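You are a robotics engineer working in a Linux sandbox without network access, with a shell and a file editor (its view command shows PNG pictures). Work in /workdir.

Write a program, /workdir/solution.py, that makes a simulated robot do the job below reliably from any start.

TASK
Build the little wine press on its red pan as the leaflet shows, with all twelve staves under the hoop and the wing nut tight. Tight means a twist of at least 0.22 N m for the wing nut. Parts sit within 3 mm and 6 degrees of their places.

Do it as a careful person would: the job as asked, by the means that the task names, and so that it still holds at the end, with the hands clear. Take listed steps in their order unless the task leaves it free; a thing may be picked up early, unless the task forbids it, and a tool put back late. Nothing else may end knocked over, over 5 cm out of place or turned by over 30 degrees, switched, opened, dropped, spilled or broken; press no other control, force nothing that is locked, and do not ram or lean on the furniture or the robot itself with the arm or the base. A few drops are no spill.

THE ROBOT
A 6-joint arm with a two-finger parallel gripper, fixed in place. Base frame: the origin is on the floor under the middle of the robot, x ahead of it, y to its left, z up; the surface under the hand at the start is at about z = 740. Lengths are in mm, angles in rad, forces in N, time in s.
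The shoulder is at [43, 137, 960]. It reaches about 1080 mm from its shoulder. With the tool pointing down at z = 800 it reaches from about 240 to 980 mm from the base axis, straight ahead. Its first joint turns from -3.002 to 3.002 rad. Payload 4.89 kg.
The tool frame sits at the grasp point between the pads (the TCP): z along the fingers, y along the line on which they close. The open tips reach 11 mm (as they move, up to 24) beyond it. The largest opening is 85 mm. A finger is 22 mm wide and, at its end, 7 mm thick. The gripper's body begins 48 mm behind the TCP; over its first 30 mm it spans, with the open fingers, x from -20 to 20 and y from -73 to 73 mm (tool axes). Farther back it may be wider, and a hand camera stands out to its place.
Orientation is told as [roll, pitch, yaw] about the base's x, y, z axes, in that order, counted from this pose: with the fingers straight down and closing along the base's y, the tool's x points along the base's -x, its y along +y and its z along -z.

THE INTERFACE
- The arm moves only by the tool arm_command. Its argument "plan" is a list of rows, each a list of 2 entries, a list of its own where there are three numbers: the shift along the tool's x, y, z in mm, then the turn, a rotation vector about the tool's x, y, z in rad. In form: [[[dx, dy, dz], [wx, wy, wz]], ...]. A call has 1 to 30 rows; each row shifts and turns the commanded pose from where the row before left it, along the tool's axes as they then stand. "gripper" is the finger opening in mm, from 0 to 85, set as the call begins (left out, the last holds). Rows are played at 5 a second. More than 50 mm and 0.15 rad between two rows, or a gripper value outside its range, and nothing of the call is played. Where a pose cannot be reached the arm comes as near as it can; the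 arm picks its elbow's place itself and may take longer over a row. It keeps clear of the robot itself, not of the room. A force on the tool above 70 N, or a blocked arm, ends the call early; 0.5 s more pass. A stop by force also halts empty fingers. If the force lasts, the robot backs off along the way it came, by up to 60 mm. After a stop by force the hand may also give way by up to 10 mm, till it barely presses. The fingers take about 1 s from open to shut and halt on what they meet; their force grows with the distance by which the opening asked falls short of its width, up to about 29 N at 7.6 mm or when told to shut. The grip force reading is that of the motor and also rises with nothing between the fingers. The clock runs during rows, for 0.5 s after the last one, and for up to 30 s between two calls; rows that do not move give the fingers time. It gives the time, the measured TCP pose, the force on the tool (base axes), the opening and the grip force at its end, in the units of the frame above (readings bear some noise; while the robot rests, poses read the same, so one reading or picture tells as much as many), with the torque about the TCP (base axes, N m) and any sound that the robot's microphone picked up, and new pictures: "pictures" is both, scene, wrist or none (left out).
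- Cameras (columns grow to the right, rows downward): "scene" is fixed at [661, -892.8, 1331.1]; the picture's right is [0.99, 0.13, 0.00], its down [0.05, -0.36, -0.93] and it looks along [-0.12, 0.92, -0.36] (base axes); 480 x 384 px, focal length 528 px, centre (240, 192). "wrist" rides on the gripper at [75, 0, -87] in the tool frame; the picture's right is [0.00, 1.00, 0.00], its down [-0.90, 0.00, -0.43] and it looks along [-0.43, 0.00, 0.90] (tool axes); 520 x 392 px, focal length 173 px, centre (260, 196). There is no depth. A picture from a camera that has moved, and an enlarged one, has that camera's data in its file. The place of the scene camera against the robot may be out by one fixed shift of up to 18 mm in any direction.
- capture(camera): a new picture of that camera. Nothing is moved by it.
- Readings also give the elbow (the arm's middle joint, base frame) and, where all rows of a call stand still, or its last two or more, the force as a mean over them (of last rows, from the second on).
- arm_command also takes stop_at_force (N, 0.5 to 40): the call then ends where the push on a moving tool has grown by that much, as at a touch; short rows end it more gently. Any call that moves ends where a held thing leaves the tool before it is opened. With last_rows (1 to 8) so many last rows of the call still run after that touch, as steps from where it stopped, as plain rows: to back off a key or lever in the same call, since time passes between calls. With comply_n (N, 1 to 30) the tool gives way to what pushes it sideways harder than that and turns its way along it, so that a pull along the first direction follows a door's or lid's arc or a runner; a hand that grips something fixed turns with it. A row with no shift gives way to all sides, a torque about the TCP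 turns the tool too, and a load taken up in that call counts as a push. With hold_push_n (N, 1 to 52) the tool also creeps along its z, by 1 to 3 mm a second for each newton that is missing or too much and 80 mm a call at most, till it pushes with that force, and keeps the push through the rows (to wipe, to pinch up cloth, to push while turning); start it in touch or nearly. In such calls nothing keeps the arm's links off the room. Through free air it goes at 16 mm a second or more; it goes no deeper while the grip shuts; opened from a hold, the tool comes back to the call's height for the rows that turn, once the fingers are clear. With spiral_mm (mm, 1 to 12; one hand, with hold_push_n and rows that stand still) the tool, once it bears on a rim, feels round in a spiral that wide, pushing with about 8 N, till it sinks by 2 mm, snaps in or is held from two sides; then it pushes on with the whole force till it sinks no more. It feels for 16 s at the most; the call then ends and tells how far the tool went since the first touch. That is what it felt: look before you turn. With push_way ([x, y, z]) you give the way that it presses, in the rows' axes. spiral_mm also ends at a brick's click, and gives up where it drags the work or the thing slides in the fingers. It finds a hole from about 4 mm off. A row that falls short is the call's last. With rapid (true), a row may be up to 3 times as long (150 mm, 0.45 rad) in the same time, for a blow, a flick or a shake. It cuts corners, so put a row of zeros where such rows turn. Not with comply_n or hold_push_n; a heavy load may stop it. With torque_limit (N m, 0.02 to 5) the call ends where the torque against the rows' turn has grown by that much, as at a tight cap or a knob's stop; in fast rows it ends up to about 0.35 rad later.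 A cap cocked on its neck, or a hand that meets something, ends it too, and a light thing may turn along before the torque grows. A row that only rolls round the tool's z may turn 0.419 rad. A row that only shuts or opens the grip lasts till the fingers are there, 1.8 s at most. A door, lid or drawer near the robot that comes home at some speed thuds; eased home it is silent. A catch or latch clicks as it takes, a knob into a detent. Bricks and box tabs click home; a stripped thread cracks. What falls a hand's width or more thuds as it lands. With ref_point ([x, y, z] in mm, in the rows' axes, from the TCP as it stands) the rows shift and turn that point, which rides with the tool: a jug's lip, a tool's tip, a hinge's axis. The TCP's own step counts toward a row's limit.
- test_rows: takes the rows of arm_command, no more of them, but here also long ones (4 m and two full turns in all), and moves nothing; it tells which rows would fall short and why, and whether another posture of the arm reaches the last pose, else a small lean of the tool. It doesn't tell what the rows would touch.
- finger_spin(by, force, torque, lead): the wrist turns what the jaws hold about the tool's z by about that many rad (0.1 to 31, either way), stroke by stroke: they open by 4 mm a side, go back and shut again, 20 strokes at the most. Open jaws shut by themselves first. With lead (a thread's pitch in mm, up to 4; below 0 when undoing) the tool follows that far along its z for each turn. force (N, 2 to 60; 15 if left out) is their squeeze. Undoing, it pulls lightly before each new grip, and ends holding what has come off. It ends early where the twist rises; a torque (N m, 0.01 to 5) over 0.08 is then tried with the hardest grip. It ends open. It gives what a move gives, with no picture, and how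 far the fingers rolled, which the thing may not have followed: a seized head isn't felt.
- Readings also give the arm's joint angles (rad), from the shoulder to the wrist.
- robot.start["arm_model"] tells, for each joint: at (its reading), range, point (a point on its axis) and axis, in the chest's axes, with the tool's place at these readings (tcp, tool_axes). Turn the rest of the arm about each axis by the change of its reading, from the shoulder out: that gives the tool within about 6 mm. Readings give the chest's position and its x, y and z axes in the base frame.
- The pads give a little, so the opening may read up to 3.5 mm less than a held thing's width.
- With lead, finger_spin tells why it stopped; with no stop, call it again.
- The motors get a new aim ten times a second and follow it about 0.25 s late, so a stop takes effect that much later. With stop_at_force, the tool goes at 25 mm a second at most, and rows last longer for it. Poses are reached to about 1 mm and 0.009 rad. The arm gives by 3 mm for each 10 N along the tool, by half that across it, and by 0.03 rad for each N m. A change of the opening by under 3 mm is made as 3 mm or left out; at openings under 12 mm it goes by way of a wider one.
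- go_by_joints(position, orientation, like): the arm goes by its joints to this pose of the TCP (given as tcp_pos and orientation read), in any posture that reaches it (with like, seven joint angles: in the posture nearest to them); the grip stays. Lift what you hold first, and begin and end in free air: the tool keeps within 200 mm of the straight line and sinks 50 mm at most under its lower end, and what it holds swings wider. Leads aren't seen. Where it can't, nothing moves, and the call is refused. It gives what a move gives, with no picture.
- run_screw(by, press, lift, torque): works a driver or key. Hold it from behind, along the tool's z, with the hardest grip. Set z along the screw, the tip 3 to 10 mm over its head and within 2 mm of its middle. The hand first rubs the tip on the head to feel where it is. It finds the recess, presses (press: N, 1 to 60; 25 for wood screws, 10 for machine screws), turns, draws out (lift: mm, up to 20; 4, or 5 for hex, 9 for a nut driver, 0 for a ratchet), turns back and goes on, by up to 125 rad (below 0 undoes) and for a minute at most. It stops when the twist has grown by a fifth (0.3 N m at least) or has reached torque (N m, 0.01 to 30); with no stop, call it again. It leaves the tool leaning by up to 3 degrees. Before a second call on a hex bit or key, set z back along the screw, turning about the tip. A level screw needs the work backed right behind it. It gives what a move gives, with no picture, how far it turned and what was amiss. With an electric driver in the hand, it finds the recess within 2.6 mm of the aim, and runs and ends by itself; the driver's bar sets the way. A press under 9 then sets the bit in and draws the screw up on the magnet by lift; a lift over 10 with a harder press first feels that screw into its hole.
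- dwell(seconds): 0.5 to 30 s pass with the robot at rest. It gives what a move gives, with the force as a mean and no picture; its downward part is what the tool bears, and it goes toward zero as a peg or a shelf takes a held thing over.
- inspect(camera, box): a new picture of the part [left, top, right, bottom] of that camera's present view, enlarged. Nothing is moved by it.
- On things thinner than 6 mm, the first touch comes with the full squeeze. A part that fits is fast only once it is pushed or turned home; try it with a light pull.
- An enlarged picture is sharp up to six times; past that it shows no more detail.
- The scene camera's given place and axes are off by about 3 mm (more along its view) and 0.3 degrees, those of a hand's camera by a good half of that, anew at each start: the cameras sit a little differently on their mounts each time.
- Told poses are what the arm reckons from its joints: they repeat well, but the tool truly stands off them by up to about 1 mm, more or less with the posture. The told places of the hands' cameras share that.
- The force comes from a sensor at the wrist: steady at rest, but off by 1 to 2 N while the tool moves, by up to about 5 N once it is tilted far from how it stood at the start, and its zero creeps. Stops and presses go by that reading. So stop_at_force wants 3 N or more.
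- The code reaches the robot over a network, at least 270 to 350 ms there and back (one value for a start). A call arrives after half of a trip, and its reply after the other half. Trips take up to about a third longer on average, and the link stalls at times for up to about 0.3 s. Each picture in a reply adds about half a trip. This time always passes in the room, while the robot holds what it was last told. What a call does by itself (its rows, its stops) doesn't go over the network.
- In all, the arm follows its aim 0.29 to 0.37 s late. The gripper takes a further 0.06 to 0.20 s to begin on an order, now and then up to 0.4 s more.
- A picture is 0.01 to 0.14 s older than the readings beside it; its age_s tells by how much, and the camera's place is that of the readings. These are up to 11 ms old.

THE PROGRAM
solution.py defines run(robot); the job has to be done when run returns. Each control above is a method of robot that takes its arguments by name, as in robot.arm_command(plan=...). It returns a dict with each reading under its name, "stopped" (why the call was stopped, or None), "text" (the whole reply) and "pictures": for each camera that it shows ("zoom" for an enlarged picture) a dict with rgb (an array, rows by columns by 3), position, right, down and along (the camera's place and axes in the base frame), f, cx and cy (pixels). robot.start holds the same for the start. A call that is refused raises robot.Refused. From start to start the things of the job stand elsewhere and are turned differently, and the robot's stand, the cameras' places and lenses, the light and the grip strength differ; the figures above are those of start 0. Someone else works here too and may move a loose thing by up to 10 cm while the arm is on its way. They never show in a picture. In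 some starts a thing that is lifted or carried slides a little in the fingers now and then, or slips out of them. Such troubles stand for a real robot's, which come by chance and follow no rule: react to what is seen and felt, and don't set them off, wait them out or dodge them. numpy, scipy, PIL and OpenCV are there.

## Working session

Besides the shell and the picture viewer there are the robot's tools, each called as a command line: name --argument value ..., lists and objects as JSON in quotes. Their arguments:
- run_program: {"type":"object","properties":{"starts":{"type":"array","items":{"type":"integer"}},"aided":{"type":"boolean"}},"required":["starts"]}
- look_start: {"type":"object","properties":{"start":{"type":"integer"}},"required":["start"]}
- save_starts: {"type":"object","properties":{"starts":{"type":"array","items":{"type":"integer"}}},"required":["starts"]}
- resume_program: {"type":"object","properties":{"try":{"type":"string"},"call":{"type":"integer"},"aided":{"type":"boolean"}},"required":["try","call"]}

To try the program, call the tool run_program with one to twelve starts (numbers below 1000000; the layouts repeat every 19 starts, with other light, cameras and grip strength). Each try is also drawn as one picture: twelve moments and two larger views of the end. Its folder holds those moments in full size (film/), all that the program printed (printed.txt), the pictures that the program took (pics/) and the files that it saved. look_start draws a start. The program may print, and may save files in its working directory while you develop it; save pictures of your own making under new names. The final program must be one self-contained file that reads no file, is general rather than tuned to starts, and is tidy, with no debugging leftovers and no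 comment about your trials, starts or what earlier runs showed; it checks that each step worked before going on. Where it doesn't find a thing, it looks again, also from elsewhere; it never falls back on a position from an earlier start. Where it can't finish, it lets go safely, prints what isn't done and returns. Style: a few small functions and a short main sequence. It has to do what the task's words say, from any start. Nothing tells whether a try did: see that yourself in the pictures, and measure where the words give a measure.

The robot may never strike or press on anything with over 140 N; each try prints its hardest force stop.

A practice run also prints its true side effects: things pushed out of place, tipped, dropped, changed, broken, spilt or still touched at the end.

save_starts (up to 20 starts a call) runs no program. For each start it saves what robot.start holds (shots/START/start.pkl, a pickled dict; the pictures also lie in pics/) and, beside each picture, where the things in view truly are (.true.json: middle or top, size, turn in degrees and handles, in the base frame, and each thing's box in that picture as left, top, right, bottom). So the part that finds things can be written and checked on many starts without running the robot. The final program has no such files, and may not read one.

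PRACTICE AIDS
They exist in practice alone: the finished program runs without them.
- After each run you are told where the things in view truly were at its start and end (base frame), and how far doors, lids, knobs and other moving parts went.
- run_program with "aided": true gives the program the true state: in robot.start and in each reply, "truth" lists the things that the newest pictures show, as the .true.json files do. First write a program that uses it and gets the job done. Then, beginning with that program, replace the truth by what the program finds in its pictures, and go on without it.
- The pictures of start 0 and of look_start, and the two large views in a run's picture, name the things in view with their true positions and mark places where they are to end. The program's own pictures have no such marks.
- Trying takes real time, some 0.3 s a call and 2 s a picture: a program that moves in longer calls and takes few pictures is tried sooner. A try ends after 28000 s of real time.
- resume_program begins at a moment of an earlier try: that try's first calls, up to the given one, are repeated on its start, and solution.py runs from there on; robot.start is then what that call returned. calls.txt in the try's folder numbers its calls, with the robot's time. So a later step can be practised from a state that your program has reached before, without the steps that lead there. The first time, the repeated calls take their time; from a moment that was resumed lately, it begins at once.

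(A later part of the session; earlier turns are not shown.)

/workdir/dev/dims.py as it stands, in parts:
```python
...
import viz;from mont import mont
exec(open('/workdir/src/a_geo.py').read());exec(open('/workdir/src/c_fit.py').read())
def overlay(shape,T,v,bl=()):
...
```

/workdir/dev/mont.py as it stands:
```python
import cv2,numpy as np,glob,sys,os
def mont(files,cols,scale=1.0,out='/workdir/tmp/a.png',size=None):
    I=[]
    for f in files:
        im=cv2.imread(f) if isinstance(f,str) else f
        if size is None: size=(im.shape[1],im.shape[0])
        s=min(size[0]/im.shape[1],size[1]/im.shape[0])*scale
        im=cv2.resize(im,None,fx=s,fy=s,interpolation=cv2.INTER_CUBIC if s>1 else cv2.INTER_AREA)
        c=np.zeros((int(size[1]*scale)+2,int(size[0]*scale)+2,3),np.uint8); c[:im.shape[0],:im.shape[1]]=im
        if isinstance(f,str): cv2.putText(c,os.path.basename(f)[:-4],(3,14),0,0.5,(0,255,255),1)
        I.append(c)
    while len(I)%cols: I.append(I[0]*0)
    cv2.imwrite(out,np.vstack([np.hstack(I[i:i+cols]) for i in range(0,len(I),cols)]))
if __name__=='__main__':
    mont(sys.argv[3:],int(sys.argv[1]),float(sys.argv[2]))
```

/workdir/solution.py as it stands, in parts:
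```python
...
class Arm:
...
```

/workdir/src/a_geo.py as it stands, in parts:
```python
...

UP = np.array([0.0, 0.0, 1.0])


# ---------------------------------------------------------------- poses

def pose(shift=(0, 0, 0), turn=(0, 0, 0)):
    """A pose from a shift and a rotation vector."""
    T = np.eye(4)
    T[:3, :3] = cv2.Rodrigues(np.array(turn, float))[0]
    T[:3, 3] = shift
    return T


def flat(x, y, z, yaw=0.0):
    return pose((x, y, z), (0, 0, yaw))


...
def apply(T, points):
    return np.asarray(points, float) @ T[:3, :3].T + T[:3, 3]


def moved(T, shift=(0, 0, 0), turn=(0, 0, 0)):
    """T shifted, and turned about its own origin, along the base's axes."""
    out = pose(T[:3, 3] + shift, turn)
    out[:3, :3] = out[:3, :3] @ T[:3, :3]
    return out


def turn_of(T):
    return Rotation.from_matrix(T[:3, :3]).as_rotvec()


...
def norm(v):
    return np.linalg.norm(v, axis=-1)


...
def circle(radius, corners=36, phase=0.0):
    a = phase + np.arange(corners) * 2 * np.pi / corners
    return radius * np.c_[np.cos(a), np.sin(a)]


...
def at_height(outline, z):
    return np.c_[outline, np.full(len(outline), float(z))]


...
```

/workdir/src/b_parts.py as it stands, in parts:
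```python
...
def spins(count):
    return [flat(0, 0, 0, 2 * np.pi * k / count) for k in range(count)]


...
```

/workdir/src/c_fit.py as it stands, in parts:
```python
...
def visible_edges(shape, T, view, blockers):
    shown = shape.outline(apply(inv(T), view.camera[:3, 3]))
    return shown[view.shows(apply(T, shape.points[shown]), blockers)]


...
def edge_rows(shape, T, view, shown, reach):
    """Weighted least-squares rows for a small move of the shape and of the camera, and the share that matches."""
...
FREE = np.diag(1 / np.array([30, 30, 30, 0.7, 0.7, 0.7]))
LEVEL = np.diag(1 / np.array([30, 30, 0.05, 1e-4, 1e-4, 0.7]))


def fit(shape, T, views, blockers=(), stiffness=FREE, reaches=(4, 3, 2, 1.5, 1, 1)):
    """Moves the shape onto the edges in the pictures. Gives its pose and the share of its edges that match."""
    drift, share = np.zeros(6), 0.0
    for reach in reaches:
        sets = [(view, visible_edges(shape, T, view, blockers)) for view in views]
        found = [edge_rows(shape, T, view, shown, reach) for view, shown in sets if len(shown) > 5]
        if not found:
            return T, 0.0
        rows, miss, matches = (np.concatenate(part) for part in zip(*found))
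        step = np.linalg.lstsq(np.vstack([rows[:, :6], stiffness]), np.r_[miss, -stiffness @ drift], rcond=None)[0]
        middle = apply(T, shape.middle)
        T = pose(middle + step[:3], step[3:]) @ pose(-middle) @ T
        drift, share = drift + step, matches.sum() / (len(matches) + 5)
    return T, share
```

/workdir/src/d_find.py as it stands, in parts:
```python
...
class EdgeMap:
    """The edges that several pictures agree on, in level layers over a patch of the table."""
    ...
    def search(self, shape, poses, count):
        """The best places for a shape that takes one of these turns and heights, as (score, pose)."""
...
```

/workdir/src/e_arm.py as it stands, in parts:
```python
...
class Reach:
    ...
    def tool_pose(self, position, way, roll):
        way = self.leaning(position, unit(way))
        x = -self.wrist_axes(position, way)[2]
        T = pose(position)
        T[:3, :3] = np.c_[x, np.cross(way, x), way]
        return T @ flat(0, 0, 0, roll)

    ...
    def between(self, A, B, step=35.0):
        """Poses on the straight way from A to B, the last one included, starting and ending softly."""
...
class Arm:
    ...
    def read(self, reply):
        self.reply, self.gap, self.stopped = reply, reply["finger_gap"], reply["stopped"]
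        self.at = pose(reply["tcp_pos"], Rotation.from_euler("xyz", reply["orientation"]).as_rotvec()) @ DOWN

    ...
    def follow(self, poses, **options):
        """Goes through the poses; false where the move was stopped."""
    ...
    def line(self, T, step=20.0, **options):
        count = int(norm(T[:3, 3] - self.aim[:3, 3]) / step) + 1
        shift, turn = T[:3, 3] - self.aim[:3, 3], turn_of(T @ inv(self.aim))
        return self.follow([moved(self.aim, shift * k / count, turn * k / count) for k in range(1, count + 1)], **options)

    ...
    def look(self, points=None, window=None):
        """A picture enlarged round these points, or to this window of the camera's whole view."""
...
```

View /workdir/start0/pics/000_scene.png

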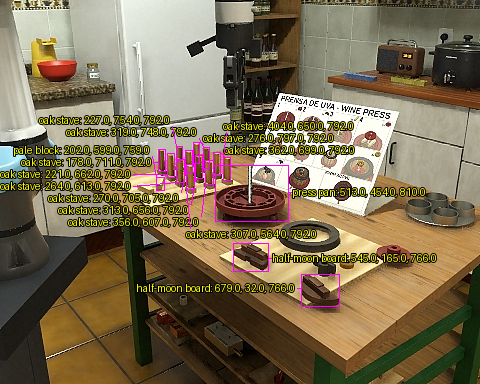

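View /workdir/start0/pics/000_wrist.png

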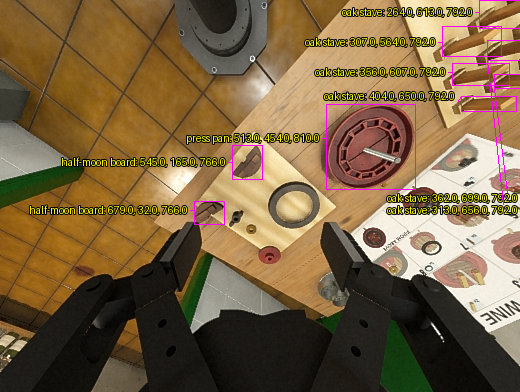

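```bash
cd /workdir; ls runs/007_start0 runs/007_start0/pics runs/009_start20/pics | head -150; cat shots/0/pics/000_scene.true.json | head -c 1500
```

```text
runs/007_start0:
calls.txt
film
film.png
pics
printed.txt
solution.py

runs/007_start0/pics:
000_scene.json
000_scene.png
000_wrist.json
000_wrist.png
002_zoom.json
002_zoom.png
005_zoom.json
005_zoom.png
007_zoom.json
007_zoom.png
010_zoom.json
010_zoom.png
012_zoom.json
012_zoom.png

runs/009_start20/pics:
000_scene.json
000_scene.png
000_wrist.json
000_wrist.png
007_zoom.json
007_zoom.png
008_zoom.json
008_zoom.png
011_zoom.json
011_zoom.png
012_zoom.json
012_zoom.png
014_zoom.json
014_zoom.png
015_zoom.json
015_zoom.png
018_zoom.json
018_zoom.png
019_zoom.json
019_zoom.png
021_zoom.json
021_zoom.png
022_zoom.json
022_zoom.png
025_zoom.json
025_zoom.png
028_wrist.json
028_wrist.png
029_zoom.json
029_zoom.png
030_wrist.json
030_wrist.png
031_zoom.json
031_zoom.png
034_wrist.json
034_wrist.png
035_zoom.json
035_zoom.png
036_wrist.json
036_wrist.png
037_zoom.json
037_zoom.png
040_wrist.json
040_wrist.png
041_zoom.json
041_zoom.png
042_wrist.json
042_wrist.png
043_zoom.json
043_zoom.png
046_wrist.json
046_wrist.png
047_zoom.json
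047_zoom.png
048_wrist.json
048_wrist.png
049_zoom.json
049_zoom.png
050_wrist.json
050_wrist.png
051_zoom.json
051_zoom.png
055_wrist.json
055_wrist.png
056_zoom.json
056_zoom.png
058_wrist.json
058_wrist.png
059_zoom.json
059_zoom.png
062_wrist.json
062_wrist.png
063_zoom.json
063_zoom.png
065_wrist.json
065_wrist.png
066_zoom.json
066_zoom.png
069_wrist.json
069_wrist.png
070_zoom.json
070_zoom.png
072_wrist.json
072_wrist.png
073_zoom.json
073_zoom.png
076_wrist.json
076_wrist.png
077_zoom.json
077_zoom.png
079_wrist.json
079_wrist.png
080_zoom.json
080_zoom.png
082_wrist.json
082_wrist.png
084_zoom.json
084_zoom.png
086_wrist.json
086_wrist.png
087_zoom.json
087_zoom.png
{"time_s": 0.0, "things": [{"name": "press pan", "centre": [513.0, 454.0, 810.0], "size": [194.0, 224.0, 141.0], "yaw": 129.0, "tilt": 0, "foot_top_z": [740.0, 881.0], "box": [215, 165, 288, 221]}, {"name": "oak stave", "centre": [276.0, 797.0, 792.0], "size": [24.0, 12.0, 85.0], "yaw": -49.0, "tilt": 0, "foot_top_z": [750.0, 835.0], "box": [193, 142, 199, 163]}, {"name": "oak stave", "centre": [319.0, 748.0, 792.0], "size": [24.0, 12.0, 85.0], "yaw": -49.0, "tilt": 0, "foot_top_z": [750.0, 835.0], "box": [203, 147, 209, 168]}, {"name": "oak stave", "centre": [362.0, 699.0, 792.0], "size": [24.0, 12.0, 85.0], "yaw": -49.0, "tilt": 0, "foot_top_z": [750.0, 835.0], "box": [213, 152, 220, 175]}, {"name": "oak stave", "centre": [404.0, 650.0, 792.0], "size": [24.0, 12.0, 85.0], "yaw": -49.0, "tilt": 0, "foot_top_z": [750.0, 835.0], "box": [223, 157, 230, 180]}, {"name": "oak stave", "centre": [227.0, 754.0, 792.0], "size": [24.0, 12.0, 85.0], "yaw": -49.0, "tilt": 0, "foot_top_z": [750.0, 835.0], "box": [176, 146, 182, 160]}, {"name": "oak stave", "centre": [270.0, 705.0, 792.0], "size": [24.0, 12.0, 85.0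], "yaw": -49.0, "tilt": 0, "foot_top_z": [750.0, 835.0], "box": [185, 150, 192, 172]}, {"name": "oak stave", "centre": [313.0, 656.0, 792.0], "size": [24.0, 12.0, 85.0], "yaw": -49.0, "tilt": 0, "foot_top_z": [750.0, 835.0], "box": [195, 155, 202, 178]}, {"name": "oak stave", "centre": [356.0, 607.0, 792.0], "size": [24.0, 12.0, 85.0], "yaw": -49.0, "tilt": 0, "foot_top_z": [750
```

```bash
cd /workdir; ls runs/002_start1/pics runs/003_start7/pics runs/004_start2/pics | grep png | tr '\n' ' '; python3 dev/mont.py 4 0.6 runs/003_start7/pics/*zoom.png
```

```text
000_scene.png 000_wrist.png 000_scene.png 000_wrist.png 001_zoom.png 002_zoom.png 003_zoom.png 004_zoom.png 005_zoom.png 000_scene.png 000_wrist.png 002_scene.png 002_wrist.png 003_wrist.png 004_zoom.png 005_wrist.png 006_zoom.png 008_wrist.png 010_wrist.png 011_zoom.png 013_wrist.png 015_wrist.png 016_zoom.png 017_scene.png 017_wrist.png 
```

View /workdir/tmp/a.png

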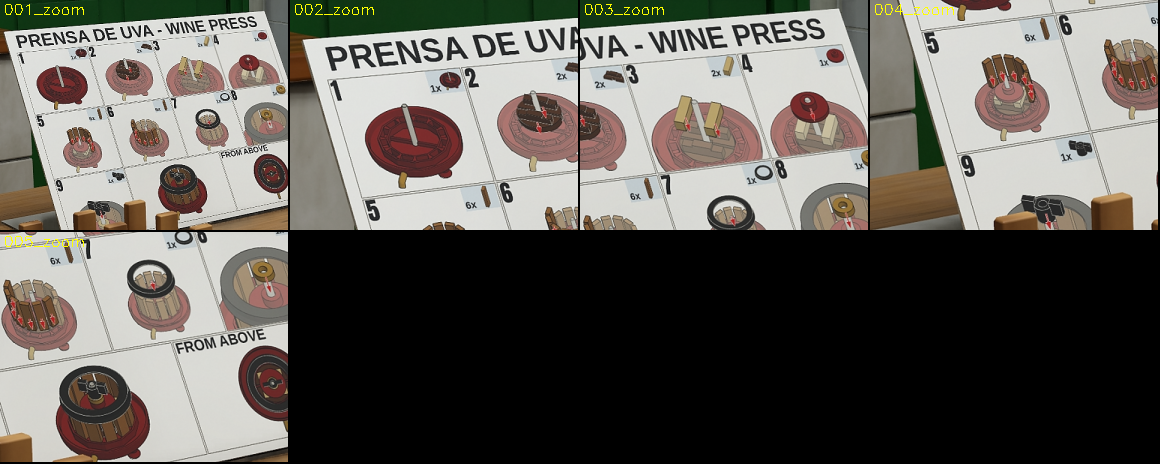

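```bash
cd /workdir; python3 dev/mont.py 4 0.6 runs/009_start20/pics/0{07,08,11,12,14,15,18,19,21,22,25}_zoom.png
```

```text
(no output)
```

View /workdir/tmp/a.png

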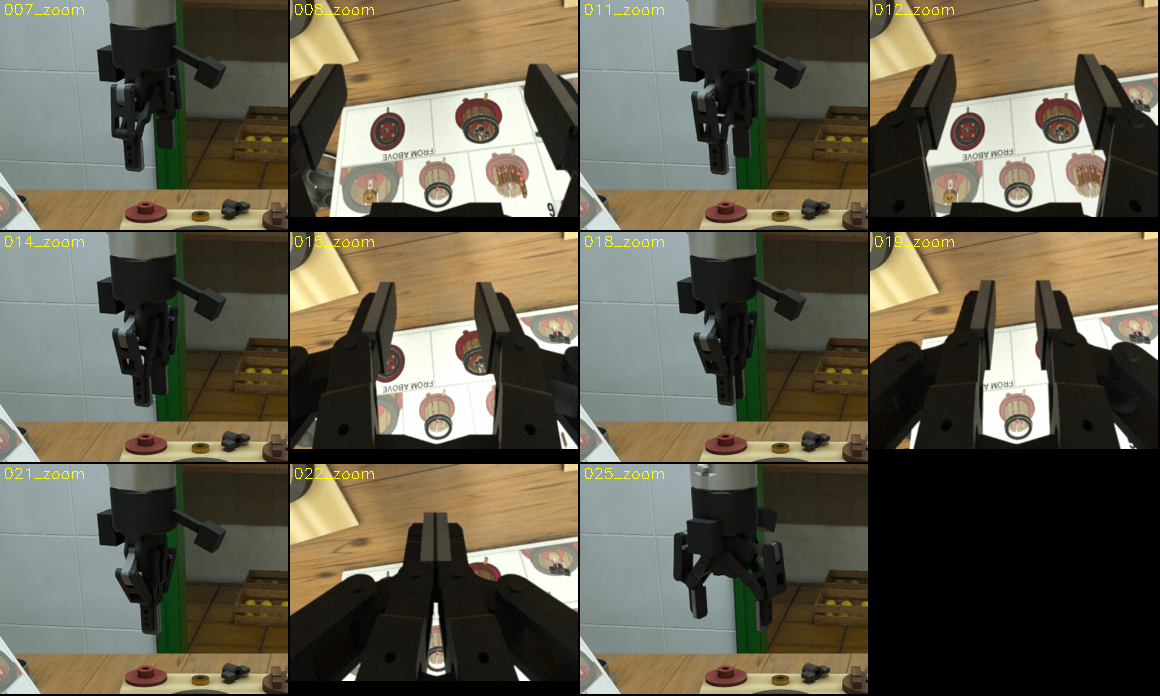

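```bash
cd /workdir; cat > dev/build.sh <<'E'
#!/bin/sh
# usage: dev/build.sh [extra files]  -> solution.py
cd /workdir; cat src/*.py "$@" > solution.py; python3 -m py_compile solution.py && wc -l solution.py
E
chmod +x dev/build.sh
cat > src/f_pan.py <<'E'


# ---------------------------------------------------------------- the pan, and the camera's seat

TABLE, HIGH = 740.0, 360.0
AHEAD = (110, 0, 410, 226)


def around(arm, radius, azimuth, roll=0.0):
    """A pose high over the table, given round the arm's first joint."""
    x, y = arm.reach.shoulder[:2] + radius * np.array([np.cos(azimuth), np.sin(azimuth)])
    return arm.reach.tool_pose(np.array([x, y, TABLE + HIGH]), -UP, roll)


def azimuth_of(arm, T):
    x, y = (T[:3, 3] - arm.reach.shoulder)[:2]
    return np.arctan2(y, x)


def spot_pan(arm):
    """The pan's pose, but for its twelve like turns, if it shows from where the hand is."""
    whole, below = arm.look(window=(0, 0, *arm.size)), arm.at[:2, 3]
    poses = [flat(0, 0, TABLE, yaw) for yaw in np.radians([0, 7.5, 15, 22.5])]
    found = [fit(PAN, T, [whole], stiffness=LEVEL, reaches=(8, 6, 4, 3))
             for _, T in EdgeMap([whole], below - 550, below + 550, 3).search(PAN, poses, 8)]
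    for T, _ in sorted(found, key=lambda item: -item[1])[:3]:
        close = arm.look(apply(T, PAN.points))
        T, share = fit(PAN, T, [close], stiffness=UPRIGHT, reaches=(6, 4, 3, 2, 1.5, 1.5))
        print("pan?", T[:3, 3].round(), round(share, 2))
        if share > 0.55:
            return T
    return None


def calibrate(arm, pan, views):
    """Fits the pan and the camera's seat on the hand to pictures from several sides."""
    drift, mount = np.zeros(12), np.eye(4)
    stiffness = np.diag(1 / np.array([30, 30, 30, 1e-3, 1e-3, 0.7, 2, 2, 2, 0.004, 0.004, 0.004]))
    for reach in (4, 4, 3, 2, 2, 1.5, 1, 1, 1):
        found = [edge_rows(PAN, pan, view, visible_edges(PAN, pan, view, ()), reach) for view in views]
        rows, miss, matches = (np.concatenate(part) for part in zip(*found))
        step = np.linalg.lstsq(np.vstack([rows, stiffness]), np.r_[miss, -stiffness @ drift], rcond=None)[0]
        drift, pan, mount = drift + step, nudged(PAN, pan, step), mount @ pose(step[6:9], step[9:])
        for view in views:
            view.camera = view.told @ mount
    arm.mount = mount
    return pan, matches.mean()


def find_pan(arm):
    """The pan's pose: the origin under the spindle on the table, x along the rib, the spout toward -y."""
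    first = azimuth_of(arm, arm.at)
    for offset in (0, 0.6, -0.6, 1.2, -1.2, 1.8, -1.8):
        if offset:
            arm.follow(arm.reach.between(arm.aim, around(arm, 600, first + offset)))
        pan = spot_pan(arm)
        if pan is None:
            continue
        arm.follow(arm.reach.between(arm.aim, around(arm, norm((pan[:3, 3] - arm.reach.shoulder)[:2]), azimuth_of(arm, pan))))
        views, top = [], apply(pan, (0, 0, POCKET_TOP))
        for roll, lean in ((0, 0), (2.4, 0), (1.2, 0.35), (0, 0.4), (-1.2, -0.3), (-2.4, 0)):
            way = arm.reach.tool_pose(top, -UP, roll) @ pose(turn=(0, lean, 0))
            arm.follow(arm.reach.between(arm.aim, way @ pose((-20, 0, -175))))
            views.append(arm.look(apply(pan, at_height(circle(128), POCKET_TOP))))
        pan, share = calibrate(arm, pan, views)
        turns = [pan @ turn for turn in spins(12)]
        scores = [fit(RIB_AND_SPOUT, T, views, [(PAN, T)], FIXED, (2,))[1] for T in turns]
        print("pan", pan[:3, 3].round(2), round(share, 2), np.round(scores, 2), arm.mount[:3, 3].round(2), turn_of(arm.mount).round(4))
        if share > 0.5:
            return turns[np.argmax(scores)]
    raise Stuck("the pan was not found")
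E
python3 - <<'E'
import re
s=open('src/c_fit.py').read()
s=s.replace('''LEVEL = np.diag(1 / np.array([30, 30, 0.05, 1e-4, 1e-4, 0.7]))
''','''UPRIGHT = np.diag(1 / np.array([30, 30, 3, 1e-4, 1e-4, 0.7]))
LEVEL = np.diag(1 / np.array([30, 30, 0.05, 1e-4, 1e-4, 0.7]))
FIXED = np.eye(6) * 1e5


def nudged(shape, T, step):
    """The pose after a small shift, and a small turn about the shape's middle."""
    middle = apply(T, shape.middle)
    return pose(middle + step[:3], step[3:6]) @ pose(-middle) @ T
''')
s=s.replace('''        middle = apply(T, shape.middle)
        T = pose(middle + step[:3], step[3:]) @ pose(-middle) @ T
        drift, share = drift + step, matches.sum() / (len(matches) + 5)
''','''        T, drift, share = nudged(shape, T, step), drift + step, matches.sum() / (len(matches) + 5)
''')
open('src/c_fit.py','w').write(s)
s=open('src/a_geo.py').read()
s=s.replace('''UP = np.array([0.0, 0.0, 1.0])
''','''UP = np.array([0.0, 0.0, 1.0])


class Stuck(Exception):
    """The job cannot go on."""
''')
open('src/a_geo.py','w').write(s)
E
cat > dev/x_survey.py <<'E'

def run(robot):
    import time
    arm = Arm(robot); t=time.time()
    pan = find_pan(arm)
    print('PAN', repr(pan.round(5).tolist())); print('MOUNT', repr(arm.mount.round(6).tolist())); print(time.time()-t, arm.reply['time'])
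    az = azimuth_of(arm, pan)
    arm.line(moved(arm.aim, (0,0,TABLE+HIGH-arm.aim[2,3])),40)
    for k in range(11):
        arm.follow(arm.reach.between(arm.aim, around(arm, (780,560)[k%2], az+0.2*(k-5))))
        arm.look(window=AHEAD)
    print(time.time()-t, arm.reply['time'])
E
dev/build.sh dev/x_survey.py
```

```text
682 solution.py
```

run_program --starts '[0,6]'

```text
start 0: the program ran to its end; ended at 100 s after 54 calls; force stops 0; side effects: none; picture: runs/011_start0/film.png
truly, at the start (base frame, mm): press pan middle [513.0, 454.0, 810.0], turned 129.0 degrees; oak stave middle [276.0, 797.0, 792.0], turned -49.0 degrees; oak stave middle [319.0, 748.0, 792.0], turned -49.0 degrees; oak stave middle [362.0, 699.0, 792.0], turned -49.0 degrees; oak stave middle [404.0, 650.0, 792.0], turned -49.0 degrees; oak stave middle [227.0, 754.0, 792.0], turned -49.0 degrees; oak stave middle [270.0, 705.0, 792.0], turned -49.0 degrees; oak stave middle [313.0, 656.0, 792.0], turned -49.0 degrees; oak stave middle [356.0, 607.0, 792.0], turned -49.0 degrees; oak stave middle [178.0, 711.0, 792.0], turned -49.0 degrees; oak stave middle [221.0, 662.0, 792.0], turned -49.0 degrees; oak stave middle [264.0, 613.0, 792.0], turned -49.0 degrees; oak stave middle [307.0, 564.0, 792.0], turned -49.0 degrees; half-moon board middle [545.0, 165.0, 766.0], turned -41.0 degrees; pale block middle [202.0, 599.0, 759.0], turned -171.0 degrees; half-moon board middle [679.0, 32.0, 766.0], turned 125.0 degrees
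truly, at the end (base frame, mm): press pan middle [513.0, 454.0, 810.0], turned 129.0 degrees; oak stave middle [276.0, 797.0, 792.0], turned -49.0 degrees; oak stave middle [319.0, 748.0, 792.0], turned -49.0 degrees; oak stave middle [362.0, 699.0, 792.0], turned -49.0 degrees; oak stave middle [404.0, 650.0, 792.0], turned -49.0 degrees; oak stave middle [227.0, 754.0, 792.0], turned -49.0 degrees; oak stave middle [270.0, 705.0, 792.0], turned -49.0 degrees; oak stave middle [313.0, 656.0, 792.0], turned -49.0 degrees; oak stave middle [356.0, 607.0, 792.0], turned -49.0 degrees; oak stave middle [178.0, 711.0, 792.0], turned -49.0 degrees; oak stave middle [221.0, 662.0, 792.0], turned -49.0 degrees; oak stave middle [264.0, 613.0, 792.0], turned -49.0 degrees; oak stave middle [307.0, 564.0, 792.0], turned -49.0 degrees; half-moon board middle [545.0, 165.0, 766.0], turned -41.0 degrees; pale block middle [202.0, 599.0, 759.0], turned -171.0 degrees; half-moon board middle [679.0, 32.0, 766.0], turned 125.0 degrees
pan? [501. 440. 740.] 0.46
pan? [496. 428. 739.] 0.3
pan? [519. 421. 740.] 0.25
pan? [498. 446. 740.] 0.52
pan? [488. 456. 741.] 0.29
pan? [489. 465. 740.] 0.26
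pan? [ 721. -246.  738.] 0.13
pan? [ 733. -257.  739.] 0.14
pan? [664. 268. 737.] 0.17
pan? [500. 445. 739.] 0.81
pan [501.28 444.67 739.05] 0.81 [0.11 0.15 0.16 0.12 0.63 0.11 0.11 0.13 0.11 0.1  0.53 0.09] [-0.96  0.81 -0.8 ] [0.0043 0.0006 0.0007]
PAN [[-0.63002, -0.77658, 0.00066, 501.27784], [0.77658, -0.63002, 0.00042, 444.6734], [9e-05, 0.00077, 1.0, 739.0477], [0.0, 0.0, 0.0, 1.0]]
MOUNT [[1.0, -0.000714, 0.000569, -0.958641], [0.000716, 0.999991, -0.004259, 0.807531], [-0.000566, 0.00426, 0.999991, -0.804192], [0.0, 0.0, 0.0, 1.0]]
37.67802047729492 53.4
63.34005355834961 99.0

start 6: the program ran to its end; ended at 76 s after 39 calls; force stops 0; side effects: none; picture: runs/011_start6/film.png
truly, at the start (base frame, mm): press pan middle [626.0, -182.0, 810.0], turned -97.0 degrees; oak stave middle [753.0, 217.0, 792.0], turned -93.0 degrees; oak stave middle [750.0, 152.0, 792.0], turned -93.0 degrees; oak stave middle [747.0, 87.0, 792.0], turned -93.0 degrees; oak stave middle [744.0, 22.0, 792.0], turned -93.0 degrees; oak stave middle [688.0, 220.0, 792.0], turned -93.0 degrees; oak stave middle [685.0, 155.0, 792.0], turned -93.0 degrees; oak stave middle [682.0, 90.0, 792.0], turned -93.0 degrees; oak stave middle [679.0, 25.0, 792.0], turned -93.0 degrees; oak stave middle [624.0, 223.0, 792.0], turned -93.0 degrees; oak stave middle [620.0, 158.0, 792.0], turned -93.0 degrees; oak stave middle [617.0, 93.0, 792.0], turned -93.0 degrees; oak stave middle [614.0, 28.0, 792.0], turned -93.0 degrees; half-moon board middle [520.0, -425.0, 766.0], turned -92.0 degrees; pale block middle [604.0, 283.0, 749.0], turned -72.0 degrees; half-moon board middle [472.0, -595.0, 766.0], turned -111.0 degrees
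truly, at the end (base frame, mm): press pan middle [626.0, -182.0, 810.0], turned -97.0 degrees; oak stave middle [753.0, 217.0, 792.0], turned -93.0 degrees; oak stave middle [750.0, 152.0, 792.0], turned -93.0 degrees; oak stave middle [747.0, 87.0, 792.0], turned -93.0 degrees; oak stave middle [744.0, 22.0, 792.0], turned -93.0 degrees; oak stave middle [688.0, 220.0, 792.0], turned -93.0 degrees; oak stave middle [685.0, 155.0, 792.0], turned -93.0 degrees; oak stave middle [682.0, 90.0, 792.0], turned -93.0 degrees; oak stave middle [679.0, 25.0, 792.0], turned -93.0 degrees; oak stave middle [624.0, 223.0, 792.0], turned -93.0 degrees; oak stave middle [620.0, 158.0, 792.0], turned -93.0 degrees; oak stave middle [617.0, 93.0, 792.0], turned -93.0 degrees; oak stave middle [614.0, 28.0, 792.0], turned -93.0 degrees; half-moon board middle [520.0, -425.0, 766.0], turned -92.0 degrees; pale block middle [604.0, 283.0, 749.0], turned -72.0 degrees; half-moon board middle [472.0, -595.0, 766.0], turned -111.0 degrees
pan? [ 640. -185.  740.] 0.8
pan [ 640.84 -184.25  738.69] 0.8 [0.12 0.11 0.5  0.09 0.08 0.15 0.1  0.1  0.59 0.1  0.11 0.14] [0.69 1.09 0.82] [0.0028 0.001  0.0017]
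PAN [[-0.12109, 0.99264, -0.00106, 640.84051], [-0.99264, -0.12109, -0.00052, -184.24916], [-0.00064, 0.00099, 1.0, 738.69349], [0.0, 0.0, 0.0, 1.0]]
MOUNT [[0.999998, -0.001675, 0.001046, 0.688669], [0.001678, 0.999995, -0.002815, 1.090596], [-0.001042, 0.002817, 0.999995, 0.820394], [0.0, 0.0, 0.0, 1.0]]
19.883670806884766 29.9
47.366124868392944 75.6
```

```bash
cd /workdir; python3 - <<'E'
s=open('src/f_pan.py').read()
s=s.replace('''        T, share = fit(PAN, T, [close], stiffness=UPRIGHT, reaches=(6, 4, 3, 2, 1.5, 1.5))
''','''        near = EdgeMap([close], T[:2, 3] - 130, T[:2, 3] + 130, 1.5).search(PAN, poses, 3)
        T, share = max((fit(PAN, T, [close], stiffness=UPRIGHT) for _, T in near), key=lambda item: item[1])
''')
s=s.replace('''np.radians([0, 7.5, 15, 22.5])''','''np.radians(range(0, 30, 5))''')
s=s.replace('''        print("pan", pan[:3, 3].round(2), round(share, 2), np.round(scores, 2), arm.mount[:3, 3].round(2), turn_of(arm.mount).round(4))
''','''        print("pan", pan[:3, 3].round(2), round(share, 2), np.sort(scores)[-3:].round(2), arm.mount[:3, 3].round(2), turn_of(arm.mount).round(4))
''')
open('src/f_pan.py','w').write(s)
E
cat > dev/x_survey.py <<'E'

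def run(robot):
    import pickle
    arm = Arm(robot)
    pan = find_pan(arm)
    pickle.dump((pan, arm.mount), open('pan.pkl','wb'))
    az = azimuth_of(arm, pan)
    arm.line(moved(arm.aim, (0,0,TABLE+HIGH-arm.aim[2,3])),40)
    for k in range(11):
        arm.follow(arm.reach.between(arm.aim, around(arm, (780,560)[k%2], az+0.2*(k-5))))
        arm.look(window=AHEAD)
        if k == 5:
            arm.look(window=(0,0,520,392))
E
dev/build.sh dev/x_survey.py
```

```text
684 solution.py
```

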